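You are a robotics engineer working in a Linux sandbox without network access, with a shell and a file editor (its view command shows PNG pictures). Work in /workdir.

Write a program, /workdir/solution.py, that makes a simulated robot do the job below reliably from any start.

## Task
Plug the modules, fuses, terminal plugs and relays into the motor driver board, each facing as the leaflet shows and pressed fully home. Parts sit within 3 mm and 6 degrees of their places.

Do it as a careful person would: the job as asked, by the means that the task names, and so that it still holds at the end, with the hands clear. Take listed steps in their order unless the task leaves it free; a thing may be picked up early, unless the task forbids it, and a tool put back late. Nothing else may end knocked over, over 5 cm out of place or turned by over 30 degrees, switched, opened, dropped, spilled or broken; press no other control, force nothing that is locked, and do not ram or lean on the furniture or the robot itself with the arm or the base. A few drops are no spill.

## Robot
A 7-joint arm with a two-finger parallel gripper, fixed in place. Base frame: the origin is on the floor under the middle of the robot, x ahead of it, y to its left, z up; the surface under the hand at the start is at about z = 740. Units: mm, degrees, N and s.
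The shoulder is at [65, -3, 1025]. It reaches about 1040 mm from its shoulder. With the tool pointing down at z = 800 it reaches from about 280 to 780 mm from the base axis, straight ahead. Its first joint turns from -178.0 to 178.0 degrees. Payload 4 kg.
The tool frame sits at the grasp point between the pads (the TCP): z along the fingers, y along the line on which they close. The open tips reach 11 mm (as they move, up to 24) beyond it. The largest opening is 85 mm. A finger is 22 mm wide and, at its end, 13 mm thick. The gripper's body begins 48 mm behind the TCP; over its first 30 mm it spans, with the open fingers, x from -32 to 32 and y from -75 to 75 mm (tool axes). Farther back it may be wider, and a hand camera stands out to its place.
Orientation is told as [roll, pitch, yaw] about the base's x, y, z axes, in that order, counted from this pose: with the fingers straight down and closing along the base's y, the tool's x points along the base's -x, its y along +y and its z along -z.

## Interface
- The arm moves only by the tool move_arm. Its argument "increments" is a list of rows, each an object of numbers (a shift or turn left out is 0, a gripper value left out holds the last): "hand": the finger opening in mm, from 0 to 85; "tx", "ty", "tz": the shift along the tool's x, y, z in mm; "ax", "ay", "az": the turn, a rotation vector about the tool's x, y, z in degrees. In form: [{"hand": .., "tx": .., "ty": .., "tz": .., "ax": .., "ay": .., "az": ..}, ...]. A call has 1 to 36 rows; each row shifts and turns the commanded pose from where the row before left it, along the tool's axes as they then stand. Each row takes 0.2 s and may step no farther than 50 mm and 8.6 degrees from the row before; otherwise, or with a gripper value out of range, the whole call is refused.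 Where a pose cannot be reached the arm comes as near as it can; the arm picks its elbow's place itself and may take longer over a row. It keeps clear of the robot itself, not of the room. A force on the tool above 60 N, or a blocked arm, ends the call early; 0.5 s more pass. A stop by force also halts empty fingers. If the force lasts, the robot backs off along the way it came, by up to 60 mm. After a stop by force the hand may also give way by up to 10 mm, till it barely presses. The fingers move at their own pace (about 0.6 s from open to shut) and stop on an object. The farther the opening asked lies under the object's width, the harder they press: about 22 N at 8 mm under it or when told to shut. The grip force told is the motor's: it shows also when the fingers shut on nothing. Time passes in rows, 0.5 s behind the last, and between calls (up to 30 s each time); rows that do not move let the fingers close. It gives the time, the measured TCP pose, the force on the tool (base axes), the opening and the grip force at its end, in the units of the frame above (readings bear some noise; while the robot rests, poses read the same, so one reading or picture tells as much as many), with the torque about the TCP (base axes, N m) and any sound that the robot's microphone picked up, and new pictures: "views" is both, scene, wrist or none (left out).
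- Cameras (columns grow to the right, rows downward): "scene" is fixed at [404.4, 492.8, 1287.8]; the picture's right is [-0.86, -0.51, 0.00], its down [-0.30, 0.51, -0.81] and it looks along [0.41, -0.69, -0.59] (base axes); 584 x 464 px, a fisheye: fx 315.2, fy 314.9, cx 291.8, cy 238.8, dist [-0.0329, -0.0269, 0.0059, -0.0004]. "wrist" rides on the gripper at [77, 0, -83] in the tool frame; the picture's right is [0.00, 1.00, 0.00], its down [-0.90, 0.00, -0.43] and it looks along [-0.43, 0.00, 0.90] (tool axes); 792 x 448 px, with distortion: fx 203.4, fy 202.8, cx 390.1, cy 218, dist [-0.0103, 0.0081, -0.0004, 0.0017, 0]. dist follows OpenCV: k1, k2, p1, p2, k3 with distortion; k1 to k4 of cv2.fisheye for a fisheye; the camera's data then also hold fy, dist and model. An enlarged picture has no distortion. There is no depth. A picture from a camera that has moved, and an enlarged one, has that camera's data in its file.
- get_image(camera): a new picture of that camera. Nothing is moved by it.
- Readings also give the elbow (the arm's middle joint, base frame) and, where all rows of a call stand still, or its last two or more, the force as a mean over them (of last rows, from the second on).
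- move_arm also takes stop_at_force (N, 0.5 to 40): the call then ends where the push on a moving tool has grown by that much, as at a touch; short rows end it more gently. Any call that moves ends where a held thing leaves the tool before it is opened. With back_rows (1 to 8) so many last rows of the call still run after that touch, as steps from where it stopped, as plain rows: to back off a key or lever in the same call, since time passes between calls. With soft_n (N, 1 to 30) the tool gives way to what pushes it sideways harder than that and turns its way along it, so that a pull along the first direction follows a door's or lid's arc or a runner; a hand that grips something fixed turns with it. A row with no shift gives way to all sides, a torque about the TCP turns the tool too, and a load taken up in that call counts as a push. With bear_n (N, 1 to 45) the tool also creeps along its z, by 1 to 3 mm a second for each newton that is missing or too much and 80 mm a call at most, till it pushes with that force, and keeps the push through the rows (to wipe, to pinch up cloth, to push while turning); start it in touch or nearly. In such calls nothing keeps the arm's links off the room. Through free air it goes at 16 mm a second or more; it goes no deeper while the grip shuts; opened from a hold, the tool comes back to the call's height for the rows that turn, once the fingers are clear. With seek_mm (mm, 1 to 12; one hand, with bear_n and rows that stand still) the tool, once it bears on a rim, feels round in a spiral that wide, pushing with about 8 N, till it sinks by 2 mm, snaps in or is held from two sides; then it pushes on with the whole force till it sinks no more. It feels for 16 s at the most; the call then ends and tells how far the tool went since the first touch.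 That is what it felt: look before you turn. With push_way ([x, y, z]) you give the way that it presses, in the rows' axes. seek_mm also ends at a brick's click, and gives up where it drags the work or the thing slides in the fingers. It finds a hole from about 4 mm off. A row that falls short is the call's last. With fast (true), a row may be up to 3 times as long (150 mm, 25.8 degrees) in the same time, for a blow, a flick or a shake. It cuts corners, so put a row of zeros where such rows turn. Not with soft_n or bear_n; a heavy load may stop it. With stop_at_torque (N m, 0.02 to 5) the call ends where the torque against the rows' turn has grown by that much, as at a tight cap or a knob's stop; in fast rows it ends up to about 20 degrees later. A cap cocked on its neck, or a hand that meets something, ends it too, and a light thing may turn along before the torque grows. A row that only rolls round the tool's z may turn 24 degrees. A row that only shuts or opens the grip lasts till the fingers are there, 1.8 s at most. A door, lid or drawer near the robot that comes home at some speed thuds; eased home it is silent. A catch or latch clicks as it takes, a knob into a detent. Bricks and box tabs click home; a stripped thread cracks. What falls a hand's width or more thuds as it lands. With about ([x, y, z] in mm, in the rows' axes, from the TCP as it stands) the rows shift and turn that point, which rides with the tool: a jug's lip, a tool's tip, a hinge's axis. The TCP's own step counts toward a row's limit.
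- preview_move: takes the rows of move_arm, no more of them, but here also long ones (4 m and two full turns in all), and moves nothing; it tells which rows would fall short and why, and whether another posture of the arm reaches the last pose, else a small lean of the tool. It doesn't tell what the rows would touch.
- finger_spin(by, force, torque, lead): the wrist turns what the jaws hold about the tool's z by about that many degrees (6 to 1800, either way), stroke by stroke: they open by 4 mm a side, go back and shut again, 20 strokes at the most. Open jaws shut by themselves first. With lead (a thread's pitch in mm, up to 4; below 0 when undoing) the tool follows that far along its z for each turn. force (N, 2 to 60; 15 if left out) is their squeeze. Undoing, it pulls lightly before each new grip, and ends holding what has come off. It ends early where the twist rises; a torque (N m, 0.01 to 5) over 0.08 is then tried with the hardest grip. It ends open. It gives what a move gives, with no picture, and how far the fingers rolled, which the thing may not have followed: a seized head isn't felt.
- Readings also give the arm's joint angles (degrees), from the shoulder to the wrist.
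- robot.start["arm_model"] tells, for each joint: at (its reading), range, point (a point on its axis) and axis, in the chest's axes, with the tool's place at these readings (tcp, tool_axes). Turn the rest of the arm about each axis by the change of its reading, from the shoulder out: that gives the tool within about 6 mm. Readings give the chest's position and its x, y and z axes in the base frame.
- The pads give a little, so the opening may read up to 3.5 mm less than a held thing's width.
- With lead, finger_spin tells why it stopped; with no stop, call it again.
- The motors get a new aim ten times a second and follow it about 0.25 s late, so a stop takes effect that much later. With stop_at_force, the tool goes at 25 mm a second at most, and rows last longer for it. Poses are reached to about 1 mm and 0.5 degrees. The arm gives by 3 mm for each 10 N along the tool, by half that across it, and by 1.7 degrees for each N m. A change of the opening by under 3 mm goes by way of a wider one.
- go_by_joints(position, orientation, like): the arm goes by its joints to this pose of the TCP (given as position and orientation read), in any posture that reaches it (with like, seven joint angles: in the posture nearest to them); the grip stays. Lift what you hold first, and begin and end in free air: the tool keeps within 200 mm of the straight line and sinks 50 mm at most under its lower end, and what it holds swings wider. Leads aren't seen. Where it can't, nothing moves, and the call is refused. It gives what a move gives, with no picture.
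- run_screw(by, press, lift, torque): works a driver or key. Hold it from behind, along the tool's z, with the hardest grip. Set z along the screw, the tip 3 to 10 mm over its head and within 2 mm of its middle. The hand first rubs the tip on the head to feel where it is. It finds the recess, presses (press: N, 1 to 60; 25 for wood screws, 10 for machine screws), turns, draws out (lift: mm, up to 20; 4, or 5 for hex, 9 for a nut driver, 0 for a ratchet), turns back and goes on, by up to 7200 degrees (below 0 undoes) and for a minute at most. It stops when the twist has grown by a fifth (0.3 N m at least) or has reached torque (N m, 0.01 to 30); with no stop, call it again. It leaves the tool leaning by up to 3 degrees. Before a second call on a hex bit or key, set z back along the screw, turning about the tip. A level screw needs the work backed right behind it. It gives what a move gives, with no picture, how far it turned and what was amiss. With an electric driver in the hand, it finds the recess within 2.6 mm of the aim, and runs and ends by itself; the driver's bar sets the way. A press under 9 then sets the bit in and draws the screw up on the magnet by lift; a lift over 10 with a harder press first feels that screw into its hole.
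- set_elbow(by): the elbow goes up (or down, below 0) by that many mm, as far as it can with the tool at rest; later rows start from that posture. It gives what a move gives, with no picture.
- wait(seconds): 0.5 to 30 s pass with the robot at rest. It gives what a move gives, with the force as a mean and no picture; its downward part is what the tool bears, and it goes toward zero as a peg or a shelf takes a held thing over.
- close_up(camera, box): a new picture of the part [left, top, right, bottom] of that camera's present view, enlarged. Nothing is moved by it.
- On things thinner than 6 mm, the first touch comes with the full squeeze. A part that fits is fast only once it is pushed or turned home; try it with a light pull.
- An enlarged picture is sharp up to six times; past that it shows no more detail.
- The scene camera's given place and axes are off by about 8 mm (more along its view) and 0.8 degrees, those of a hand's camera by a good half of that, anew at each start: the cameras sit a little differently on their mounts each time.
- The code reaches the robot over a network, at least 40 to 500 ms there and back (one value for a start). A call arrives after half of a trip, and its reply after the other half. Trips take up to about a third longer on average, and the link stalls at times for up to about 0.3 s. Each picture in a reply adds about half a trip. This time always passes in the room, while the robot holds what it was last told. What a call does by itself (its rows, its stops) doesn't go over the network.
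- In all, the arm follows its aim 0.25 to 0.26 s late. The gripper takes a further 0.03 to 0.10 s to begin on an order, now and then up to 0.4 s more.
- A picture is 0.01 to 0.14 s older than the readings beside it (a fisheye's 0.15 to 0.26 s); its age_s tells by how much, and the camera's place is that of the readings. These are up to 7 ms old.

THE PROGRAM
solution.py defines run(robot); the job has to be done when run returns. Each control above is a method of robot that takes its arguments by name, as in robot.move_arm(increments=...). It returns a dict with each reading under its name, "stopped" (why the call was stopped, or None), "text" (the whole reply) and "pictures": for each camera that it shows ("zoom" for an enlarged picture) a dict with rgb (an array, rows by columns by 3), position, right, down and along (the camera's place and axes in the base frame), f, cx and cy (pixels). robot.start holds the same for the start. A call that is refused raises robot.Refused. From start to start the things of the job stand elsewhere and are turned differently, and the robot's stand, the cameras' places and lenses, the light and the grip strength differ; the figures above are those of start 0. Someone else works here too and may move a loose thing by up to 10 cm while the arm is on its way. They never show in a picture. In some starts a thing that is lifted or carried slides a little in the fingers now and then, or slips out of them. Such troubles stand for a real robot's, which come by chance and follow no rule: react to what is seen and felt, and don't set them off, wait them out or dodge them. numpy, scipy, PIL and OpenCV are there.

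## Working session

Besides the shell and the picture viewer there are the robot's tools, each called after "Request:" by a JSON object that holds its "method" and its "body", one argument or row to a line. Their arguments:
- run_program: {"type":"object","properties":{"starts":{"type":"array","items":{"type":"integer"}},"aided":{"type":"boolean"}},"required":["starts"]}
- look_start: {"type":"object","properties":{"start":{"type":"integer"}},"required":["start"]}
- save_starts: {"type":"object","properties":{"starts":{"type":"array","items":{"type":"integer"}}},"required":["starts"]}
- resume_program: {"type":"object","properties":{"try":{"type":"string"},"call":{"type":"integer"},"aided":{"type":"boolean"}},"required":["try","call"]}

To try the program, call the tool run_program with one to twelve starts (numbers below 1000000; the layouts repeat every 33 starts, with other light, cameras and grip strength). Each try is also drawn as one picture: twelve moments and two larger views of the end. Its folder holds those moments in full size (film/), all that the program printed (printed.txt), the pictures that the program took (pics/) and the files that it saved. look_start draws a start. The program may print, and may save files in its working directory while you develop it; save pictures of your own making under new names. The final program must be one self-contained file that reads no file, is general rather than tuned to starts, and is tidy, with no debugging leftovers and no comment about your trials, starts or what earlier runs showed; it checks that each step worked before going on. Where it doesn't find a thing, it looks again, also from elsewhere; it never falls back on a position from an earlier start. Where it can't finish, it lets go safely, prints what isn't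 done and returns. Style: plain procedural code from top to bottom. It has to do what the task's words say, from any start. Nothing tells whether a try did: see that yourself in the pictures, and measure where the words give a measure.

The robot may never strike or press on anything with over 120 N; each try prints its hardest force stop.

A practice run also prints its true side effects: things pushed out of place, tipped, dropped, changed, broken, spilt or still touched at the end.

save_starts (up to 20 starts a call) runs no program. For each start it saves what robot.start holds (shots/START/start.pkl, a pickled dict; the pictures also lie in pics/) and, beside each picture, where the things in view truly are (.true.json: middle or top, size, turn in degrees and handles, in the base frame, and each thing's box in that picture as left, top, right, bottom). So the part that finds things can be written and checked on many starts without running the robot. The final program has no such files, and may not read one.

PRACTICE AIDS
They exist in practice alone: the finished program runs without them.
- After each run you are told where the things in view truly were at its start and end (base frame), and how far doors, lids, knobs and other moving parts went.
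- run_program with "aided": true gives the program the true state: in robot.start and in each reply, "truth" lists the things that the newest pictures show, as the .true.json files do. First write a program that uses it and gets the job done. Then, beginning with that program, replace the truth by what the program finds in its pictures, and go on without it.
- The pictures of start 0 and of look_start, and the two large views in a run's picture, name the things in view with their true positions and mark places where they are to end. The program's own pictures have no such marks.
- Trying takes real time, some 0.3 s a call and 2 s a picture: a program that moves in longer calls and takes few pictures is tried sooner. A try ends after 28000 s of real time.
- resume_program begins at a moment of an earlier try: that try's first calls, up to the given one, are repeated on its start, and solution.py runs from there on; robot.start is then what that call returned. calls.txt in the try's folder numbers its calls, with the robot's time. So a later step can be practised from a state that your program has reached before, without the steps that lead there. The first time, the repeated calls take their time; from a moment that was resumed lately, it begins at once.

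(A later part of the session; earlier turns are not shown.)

Request:
{"method": "run_program", "body": {
  "starts": [109,111,104,105]
}}

```text
start 109: the program ran to its end; ended at 1484 s after 948 calls; force stops 0; side effects: none; picture: runs/043_start109/film.png
truly, at the start (base frame, mm): plug-in relay middle [381.0, 282.0, 761.0], turned 102.0 degrees; plug-in relay middle [695.0, 549.0, 761.0], turned 26.0 degrees; plug-in relay middle [698.0, 32.0, 761.0], turned -74.0 degrees; stepper driver middle [480.0, 477.0, 755.0], turned 46.0 degrees; stepper driver middle [452.0, 408.0, 751.0], turned 95.0 degrees; stepper driver middle [785.0, -45.0, 751.0], turned 178.0 degrees; wide terminal plug middle [433.0, 567.0, 750.0], turned -19.0 degrees; wide terminal plug middle [601.0, -234.0, 750.0], turned 137.0 degrees; wide terminal plug middle [554.0, -237.0, 750.0], turned -1.0 degrees; display module middle [679.0, -64.0, 749.0], turned -90.0 degrees; processor module middle [648.0, 347.0, 750.0], turned 144.0 degrees; narrow terminal plug middle [692.0, 203.0, 750.0], turned -88.0 degrees; red blade fuse middle [378.0, 231.0, 742.0], turned 168.0 degrees; brown blade fuse middle [485.0, -135.0, 746.0], turned -100.0 degrees; grey blade fuse middle [698.0, 277.0, 742.0], turned -13.0 degrees
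truly, at the end (base frame, mm): plug-in relay middle [621.0, 280.0, 780.0], turned -89.0 degrees; plug-in relay middle [621.0, 180.0, 780.0], turned -90.0 degrees; plug-in relay middle [621.0, 230.0, 780.0], turned -90.0 degrees; stepper driver middle [561.0, 180.0, 767.0], turned -90.0 degrees; stepper driver middle [561.0, 230.0, 767.0], turned -90.0 degrees; stepper driver middle [561.0, 280.0, 767.0], turned -90.0 degrees; wide terminal plug middle [505.0, 230.0, 766.0], turned -90.0 degrees; wide terminal plug middle [505.0, 280.0, 766.0], turned -90.0 degrees; wide terminal plug middle [505.0, 180.0, 766.0], turned -90.0 degrees; display module middle [621.0, 120.0, 765.0], turned -90.0 degrees; processor module middle [561.0, 120.0, 763.0], turned -90.0 degrees; narrow terminal plug middle [505.0, 120.0, 766.0], turned -90.0 degrees; red blade fuse middle [507.0, 60.0, 767.0], turned -90.0 degrees; brown blade fuse middle [561.0, 60.0, 767.0], turned -90.0 degrees; grey blade fuse middle [621.0, 60.0, 767.0], turned 90.0 degrees; leaflet middle [867.0, 219.0, 873.0], turned -84.0 degrees
PROCESSOR: the fingers didn't close on it as planned
MOTOR 1: the fingers didn't close on it as planned
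All parts are home.

start 111: the program ran to its end; ended at 1708 s after 950 calls; force stops 0; side effects: none; picture: runs/043_start111/film.png
truly, at the start (base frame, mm): plug-in relay middle [476.0, 256.0, 754.0], turned 0.0 degrees; plug-in relay middle [433.0, -1.0, 761.0], turned -151.0 degrees; plug-in relay middle [680.0, -33.0, 761.0], turned 77.0 degrees; stepper driver middle [734.0, 287.0, 751.0], turned 106.0 degrees; stepper driver middle [807.0, 305.0, 751.0], turned 119.0 degrees; stepper driver middle [697.0, -128.0, 751.0], turned -165.0 degrees; wide terminal plug middle [420.0, 76.0, 750.0], turned 122.0 degrees; wide terminal plug middle [523.0, -75.0, 755.0], turned 120.0 degrees; wide terminal plug middle [694.0, 87.0, 750.0], turned 119.0 degrees; display module middle [591.0, -301.0, 749.0], turned -166.0 degrees; processor module middle [395.0, 342.0, 747.0], turned -27.0 degrees; narrow terminal plug middle [427.0, 202.0, 750.0], turned 100.0 degrees; red blade fuse middle [744.0, 371.0, 742.0], turned 67.0 degrees; brown blade fuse middle [649.0, -309.0, 742.0], turned -104.0 degrees; grey blade fuse middle [535.0, 245.0, 744.0], turned 167.0 degrees
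truly, at the end (base frame, mm): plug-in relay middle [621.0, 130.0, 780.0], turned -90.0 degrees; plug-in relay middle [621.0, 180.0, 780.0], turned -90.0 degrees; plug-in relay middle [621.0, 80.0, 780.0], turned -90.0 degrees; stepper driver middle [561.0, 130.0, 767.0], turned -90.0 degrees; stepper driver middle [561.0, 80.0, 767.0], turned -90.0 degrees; stepper driver middle [561.0, 180.0, 767.0], turned -90.0 degrees; wide terminal plug middle [505.0, 130.0, 766.0], turned -89.0 degrees; wide terminal plug middle [505.0, 180.0, 767.0], turned -89.0 degrees; wide terminal plug middle [505.0, 80.0, 766.0], turned -89.0 degrees; display module middle [621.0, 20.0, 765.0], turned -90.0 degrees; processor module middle [561.0, 19.0, 763.0], turned -90.0 degrees; narrow terminal plug middle [505.0, 20.0, 766.0], turned -90.0 degrees; red blade fuse middle [507.0, -40.0, 767.0], turned 90.0 degrees; brown blade fuse middle [561.0, -40.0, 767.0], turned -90.0 degrees; grey blade fuse middle [621.0, -40.0, 767.0], turned 90.0 degrees; leaflet middle [842.0, 27.0, 873.0], turned -92.0 degrees
All parts are home.

start 104: the program ran to its end; ended at 1498 s after 845 calls; force stops 0; side effects: none; picture: runs/043_start104/film.png
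truly, at the start (base frame, mm): plug-in relay middle [734.0, 366.0, 761.0], turned -161.0 degrees; plug-in relay middle [552.0, 252.0, 765.0], turned -92.0 degrees; plug-in relay middle [377.0, 45.0, 761.0], turned -87.0 degrees; stepper driver middle [483.0, 416.0, 755.0], turned 125.0 degrees; stepper driver middle [713.0, 228.0, 751.0], turned 22.0 degrees; stepper driver middle [532.0, -104.0, 751.0], turned -90.0 degrees; wide terminal plug middle [392.0, 178.0, 750.0], turned 146.0 degrees; wide terminal plug middle [438.0, -33.0, 750.0], turned 171.0 degrees; wide terminal plug middle [688.0, -131.0, 750.0], turned -146.0 degrees; display module middle [712.0, 114.0, 749.0], turned -92.0 degrees; processor module middle [692.0, 428.0, 747.0], turned -131.0 degrees; narrow terminal plug middle [448.0, 280.0, 750.0], turned -59.0 degrees; red blade fuse middle [364.0, 276.0, 742.0], turned 138.0 degrees; brown blade fuse middle [476.0, -260.0, 745.0], turned -25.0 degrees; grey blade fuse middle [421.0, 90.0, 742.0], turned 120.0 degrees; leaflet middle [866.0, 30.0, 873.0], turned -97.0 degrees
truly, at the end (base frame, mm): plug-in relay middle [621.0, 80.0, 780.0], turned -90.0 degrees; plug-in relay middle [621.0, 130.0, 780.0], turned -90.0 degrees; plug-in relay middle [621.0, 180.0, 780.0], turned -90.0 degrees; stepper driver middle [561.0, 80.0, 767.0], turned -90.0 degrees; stepper driver middle [561.0, 130.0, 767.0], turned -90.0 degrees; stepper driver middle [561.0, 180.0, 767.0], turned -90.0 degrees; wide terminal plug middle [505.0, 130.0, 767.0], turned -90.0 degrees; wide terminal plug middle [505.0, 180.0, 766.0], turned -90.0 degrees; wide terminal plug middle [505.0, 80.0, 767.0], turned -90.0 degrees; display module middle [621.0, 20.0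, 765.0], turned -90.0 degrees; processor module middle [561.0, 20.0, 763.0], turned -90.0 degrees; narrow terminal plug middle [505.0, 20.0, 766.0], turned -90.0 degrees; red blade fuse middle [507.0, -40.0, 767.0], turned -90.0 degrees; brown blade fuse middle [561.0, -40.0, 767.0], turned -90.0 degrees; grey blade fuse middle [621.0, -40.0, 767.0], turned 90.0 degrees; leaflet middle [866.0, 30.0, 873.0], turned -97.0 degrees
DRIVER 2: it slipped out of the fingers
All parts are home.

start 105: the program ran to its end; ended at 1466 s after 881 calls; force stops 0; side effects: none; picture: runs/043_start105/film.png
truly, at the start (base frame, mm): plug-in relay middle [490.0, 481.0, 765.0], turned 43.0 degrees; plug-in relay middle [382.0, 161.0, 761.0], turned 133.0 degrees; plug-in relay middle [369.0, 88.0, 761.0], turned 4.0 degrees; stepper driver middle [518.0, 420.0, 755.0], turned -168.0 degrees; stepper driver middle [383.0, 428.0, 751.0], turned 155.0 degrees; stepper driver middle [690.0, 27.0, 747.0], turned 105.0 degrees; wide terminal plug middle [392.0, 229.0, 750.0], turned 79.0 degrees; wide terminal plug middle [640.0, -276.0, 750.0], turned 64.0 degrees; wide terminal plug middle [304.0, -115.0, 750.0], turned 32.0 degrees; display module middle [554.0, -241.0, 749.0], turned -82.0 degrees; processor module middle [768.0, 394.0, 747.0], turned 85.0 degrees; narrow terminal plug middle [588.0, 423.0, 749.0], turned 45.0 degrees; red blade fuse middle [435.0, 327.0, 742.0], turned 21.0 degrees; brown blade fuse middle [404.0, -20.0, 742.0], turned -36.0 degrees; grey blade fuse middle [596.0, 466.0, 746.0], turned 33.0 degrees
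truly, at the end (base frame, mm): plug-in relay middle [621.0, 130.0, 780.0], turned -90.0 degrees; plug-in relay middle [621.0, 180.0, 780.0], turned -90.0 degrees; plug-in relay middle [621.0, 230.0, 780.0], turned -89.0 degrees; stepper driver middle [561.0, 180.0, 767.0], turned -90.0 degrees; stepper driver middle [561.0, 130.0, 767.0], turned -90.0 degrees; stepper driver middle [561.0, 230.0, 767.0], turned -90.0 degrees; wide terminal plug middle [505.0, 180.0, 767.0], turned -90.0 degrees; wide terminal plug middle [505.0, 130.0, 767.0], turned -90.0 degrees; wide terminal plug middle [505.0, 230.0, 766.0], turned -90.0 degrees; display module middle [621.0, 70.0, 765.0], turned -90.0 degrees; processor module middle [561.0, 70.0, 763.0], turned -90.0 degrees; narrow terminal plug middle [505.0, 70.0, 766.0], turned -91.0 degrees; red blade fuse middle [507.0, 10.0, 767.0], turned -90.0 degrees; brown blade fuse middle [561.0, 10.0, 767.0], turned -90.0 degrees; grey blade fuse middle [621.0, 10.0, 768.0], turned 90.0 degrees; leaflet middle [855.0, 108.0, 873.0], turned -85.0 degrees
12 V IN: it slipped out of the fingers
12 V IN: it slipped out of the fingers
All parts are home.
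```

Request:
{"method": "run_program", "body": {
  "starts": [101,112,117,106]
}}

```text
start 101: the program ran to its end; ended at 1343 s after 817 calls; force stops 0; side effects: none; picture: runs/044_start101/film.png
truly, at the start (base frame, mm): plug-in relay middle [697.0, 177.0, 761.0], turned -153.0 degrees; plug-in relay middle [676.0, 37.0, 761.0], turned -22.0 degrees; plug-in relay middle [393.0, -17.0, 761.0], turned 41.0 degrees; stepper driver middle [388.0, 197.0, 751.0], turned 8.0 degrees; stepper driver middle [528.0, 441.0, 751.0], turned -42.0 degrees; stepper driver middle [461.0, -376.0, 751.0], turned -168.0 degrees; wide terminal plug middle [591.0, 438.0, 750.0], turned 53.0 degrees; wide terminal plug middle [547.0, -207.0, 754.0], turned -99.0 degrees; wide terminal plug middle [357.0, -142.0, 750.0], turned -118.0 degrees; display module middle [607.0, -171.0, 753.0], turned -152.0 degrees; processor module middle [360.0, 110.0, 747.0], turned 97.0 degrees; narrow terminal plug middle [707.0, 324.0, 750.0], turned -134.0 degrees; red blade fuse middle [546.0, 318.0, 746.0], turned -56.0 degrees; brown blade fuse middle [667.0, -187.0, 742.0], turned 72.0 degrees; grey blade fuse middle [744.0, 301.0, 742.0], turned -60.0 degrees; leaflet middle [854.0, 0.0, 873.0], turned -93.0 degrees
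truly, at the end (base frame, mm): plug-in relay middle [621.0, 80.0, 780.0], turned -90.0 degrees; plug-in relay middle [621.0, 30.0, 780.0], turned -90.0 degrees; plug-in relay middle [621.0, 130.0, 780.0], turned -90.0 degrees; stepper driver middle [561.0, 130.0, 767.0], turned -90.0 degrees; stepper driver middle [561.0, 80.0, 767.0], turned -90.0 degrees; stepper driver middle [561.0, 30.0, 767.0], turned -90.0 degrees; wide terminal plug middle [505.0, 30.0, 767.0], turned -91.0 degrees; wide terminal plug middle [505.0, 130.0, 767.0], turned -90.0 degrees; wide terminal plug middle [505.0, 80.0, 766.0], turned -89.0 degrees; display module middle [621.0, -30.0, 765.0], turned -90.0 degrees; processor module middle [561.0, -31.0, 763.0], turned -90.0 degrees; narrow terminal plug middle [505.0, -30.0, 766.0], turned -90.0 degrees; red blade fuse middle [507.0, -90.0, 767.0], turned -90.0 degrees; brown blade fuse middle [561.0, -90.0, 767.0], turned -90.0 degrees; grey blade fuse middle [621.0, -90.0, 767.0], turned 90.0 degrees; leaflet middle [854.0, 0.0, 873.0], turned -93.0 degrees
FUSE 2 A: the fingers met something on their way down
RELAY 2: it isn't where it was
All parts are home.

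start 112: the program ran to its end; ended at 1389 s after 781 calls; force stops 0; side effects: none; picture: runs/044_start112/film.png
truly, at the start (base frame, mm): plug-in relay middle [333.0, 233.0, 761.0], turned 169.0 degrees; plug-in relay middle [588.0, 267.0, 765.0], turned -83.0 degrees; plug-in relay middle [452.0, -187.0, 761.0], turned -158.0 degrees; stepper driver middle [692.0, 314.0, 751.0], turned 135.0 degrees; stepper driver middle [808.0, 369.0, 751.0], turned 91.0 degrees; stepper driver middle [714.0, -32.0, 751.0], turned 75.0 degrees; wide terminal plug middle [403.0, 83.0, 750.0], turned 75.0 degrees; wide terminal plug middle [391.0, -45.0, 750.0], turned 7.0 degrees; wide terminal plug middle [550.0, -204.0, 754.0], turned -146.0 degrees; display module middle [604.0, -257.0, 754.0], turned 55.0 degrees; processor module middle [405.0, 5.0, 747.0], turned -164.0 degrees; narrow terminal plug middle [366.0, 69.0, 750.0], turned -95.0 degrees; red blade fuse middle [427.0, 370.0, 742.0], turned -8.0 degrees; brown blade fuse middle [541.0, -302.0, 742.0], turned 73.0 degrees; grey blade fuse middle [439.0, 258.0, 742.0], turned 159.0 degrees
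truly, at the end (base frame, mm): plug-in relay middle [621.0, 80.0, 780.0], turned -89.0 degrees; plug-in relay middle [621.0, 130.0, 780.0], turned -90.0 degrees; plug-in relay middle [621.0, 180.0, 780.0], turned -90.0 degrees; stepper driver middle [561.0, 130.0, 767.0], turned -90.0 degrees; stepper driver middle [561.0, 80.0, 767.0], turned -90.0 degrees; stepper driver middle [561.0, 180.0, 767.0], turned -90.0 degrees; wide terminal plug middle [505.0, 130.0, 767.0], turned -91.0 degrees; wide terminal plug middle [505.0, 180.0, 767.0], turned -90.0 degrees; wide terminal plug middle [505.0, 80.0, 767.0], turned -90.0 degrees; display module middle [621.0, 20.0, 765.0], turned -90.0 degrees; processor module middle [561.0, 19.0, 763.0], turned -90.0 degrees; narrow terminal plug middle [505.0, 20.0, 766.0], turned -90.0 degrees; red blade fuse middle [507.0, -40.0, 767.0], turned -90.0 degrees; brown blade fuse middle [561.0, -40.0, 767.0], turned -90.0 degrees; grey blade fuse middle [621.0, -40.0, 767.0], turned 90.0 degrees; leaflet middle [859.0, 49.0, 873.0], turned -86.0 degrees
All parts are home.

start 117: the program ran to its end; ended at 1587 s after 942 calls; force stops 0; side effects: none; picture: runs/044_start117/film.png
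truly, at the start (base frame, mm): plug-in relay middle [547.0, 392.0, 761.0], turned -175.0 degrees; plug-in relay middle [846.0, 434.0, 761.0], turned 98.0 degrees; plug-in relay middle [561.0, -264.0, 761.0], turned -103.0 degrees; stepper driver middle [653.0, 281.0, 749.0], turned -174.0 degrees; stepper driver middle [530.0, 464.0, 751.0], turned -146.0 degrees; stepper driver middle [779.0, 105.0, 747.0], turned 132.0 degrees; wide terminal plug middle [507.0, 94.0, 750.0], turned 66.0 degrees; wide terminal plug middle [773.0, 38.0, 750.0], turned 12.0 degrees; wide terminal plug middle [748.0, -96.0, 754.0], turned -76.0 degrees; display module middle [513.0, 159.0, 749.0], turned -25.0 degrees; processor module middle [534.0, 218.0, 747.0], turned -117.0 degrees; narrow terminal plug middle [540.0, 300.0, 750.0], turned 152.0 degrees; red blade fuse middle [765.0, 162.0, 745.0], turned 133.0 degrees; brown blade fuse middle [648.0, -178.0, 746.0], turned -41.0 degrees; grey blade fuse middle [697.0, 349.0, 746.0], turned -17.0 degrees
truly, at the end (base frame, mm): plug-in relay middle [721.0, 230.0, 780.0], turned -90.0 degrees; plug-in relay middle [721.0, 180.0, 780.0], turned -90.0 degrees; plug-in relay middle [721.0, 130.0, 780.0], turned -91.0 degrees; stepper driver middle [661.0, 230.0, 767.0], turned -90.0 degrees; stepper driver middle [661.0, 180.0, 767.0], turned -90.0 degrees; stepper driver middle [661.0, 130.0, 767.0], turned -90.0 degrees; wide terminal plug middle [605.0, 230.0, 766.0], turned -90.0 degrees; wide terminal plug middle [605.0, 180.0, 767.0], turned -90.0 degrees; wide terminal plug middle [605.0, 130.0, 766.0], turned -90.0 degrees; display module middle [721.0, 70.0, 765.0], turned -90.0 degrees; processor module middle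 [661.0, 70.0, 763.0], turned -90.0 degrees; narrow terminal plug middle [605.0, 70.0, 766.0], turned -90.0 degrees; red blade fuse middle [607.0, 10.0, 767.0], turned 90.0 degrees; brown blade fuse middle [661.0, 10.0, 767.0], turned 90.0 degrees; grey blade fuse middle [721.0, 10.0, 767.0], turned 90.0 degrees; leaflet middle [955.0, 52.0, 873.0], turned -73.0 degrees
All parts are home.

start 106: the program ran to its end; ended at 1911 s after 1141 calls; force stops 0; side effects: none; picture: runs/044_start106/film.png
truly, at the start (base frame, mm): plug-in relay middle [702.0, 92.0, 761.0], turned -39.0 degrees; plug-in relay middle [687.0, 14.0, 761.0], turned 88.0 degrees; plug-in relay middle [431.0, -229.0, 761.0], turned -22.0 degrees; stepper driver middle [459.0, 225.0, 747.0], turned 90.0 degrees; stepper driver middle [557.0, 367.0, 751.0], turned 23.0 degrees; stepper driver middle [449.0, -131.0, 747.0], turned 55.0 degrees; wide terminal plug middle [476.0, 181.0, 750.0], turned -180.0 degrees; wide terminal plug middle [590.0, -196.0, 750.0], turned -112.0 degrees; wide terminal plug middle [711.0, -106.0, 750.0], turned 75.0 degrees; display module middle [601.0, -381.0, 749.0], turned 49.0 degrees; processor module middle [711.0, 380.0, 747.0], turned -96.0 degrees; narrow terminal plug middle [556.0, 134.0, 750.0], turned -4.0 degrees; brown blade fuse middle [499.0, -359.0, 746.0], turned 76.0 degrees; grey blade fuse middle [365.0, -16.0, 742.0], turned -178.0 degrees; leaflet middle [847.0, -42.0, 873.0], turned -86.0 degrees
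truly, at the end (base frame, mm): plug-in relay middle [621.0, 30.0, 780.0], turned -90.0 degrees; plug-in relay middle [621.0, -20.0, 780.0], turned -90.0 degrees; plug-in relay middle [621.0, 80.0, 780.0], turned -90.0 degrees; stepper driver middle [561.0, 30.0, 767.0], turned -90.0 degrees; stepper driver middle [561.0, -20.0, 767.0], turned -90.0 degrees; stepper driver middle [561.0, 80.0, 767.0], turned -90.0 degrees; wide terminal plug middle [505.0, -20.0, 766.0], turned -91.0 degrees; wide terminal plug middle [505.0, 80.0, 767.0], turned -90.0 degrees; wide terminal plug middle [505.0, 30.0, 767.0], turned -90.0 degrees; display module middle [621.0, -80.0, 765.0], turned -90.0 degrees; processor module middle [561.0, -81.0, 763.0], turned -90.0 degrees; narrow terminal plug middle [505.0, -80.0, 766.0], turned -90.0 degrees; red blade fuse middle [507.0, -140.0, 767.0], turned -90.0 degrees; brown blade fuse middle [561.0, -140.0, 767.0], turned -90.0 degrees; grey blade fuse middle [621.0, -140.0, 767.0], turned 90.0 degrees; leaflet middle [847.0, -42.0, 873.0], turned -86.0 degrees
DRIVER 2: it slipped out of the fingers
MOTOR 2: it slipped out of the fingers
All parts are home.
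```

```bash
cd /workdir; cmp solution.py solution_v9_plain.txt && echo same; cat runs/04[234]_start*/printed.txt | sed 's/^[^:]*: //' | sort | uniq -c; grep -c -E "open\(|pickle|truth" solution.py; python3 -m py_compile solution.py && echo ok
```

```text
same
     12 All parts are home.
      1 it isn't where it was
      9 it slipped out of the fingers
      2 the fingers didn't close on it as planned
      1 the fingers met something on their way down
0
ok
```

View /workdir/runs/042_start131/film.png

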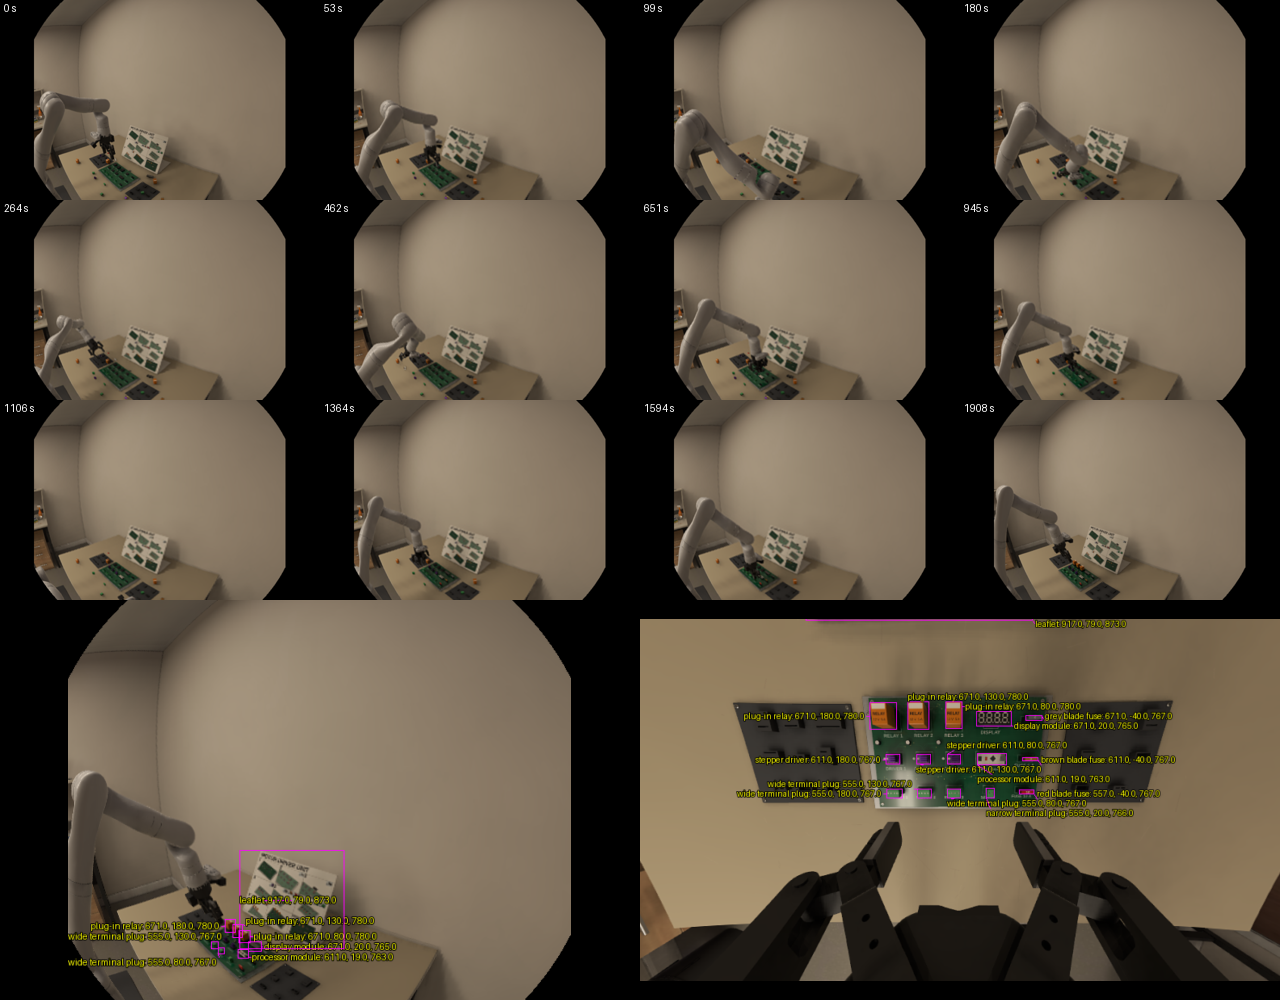

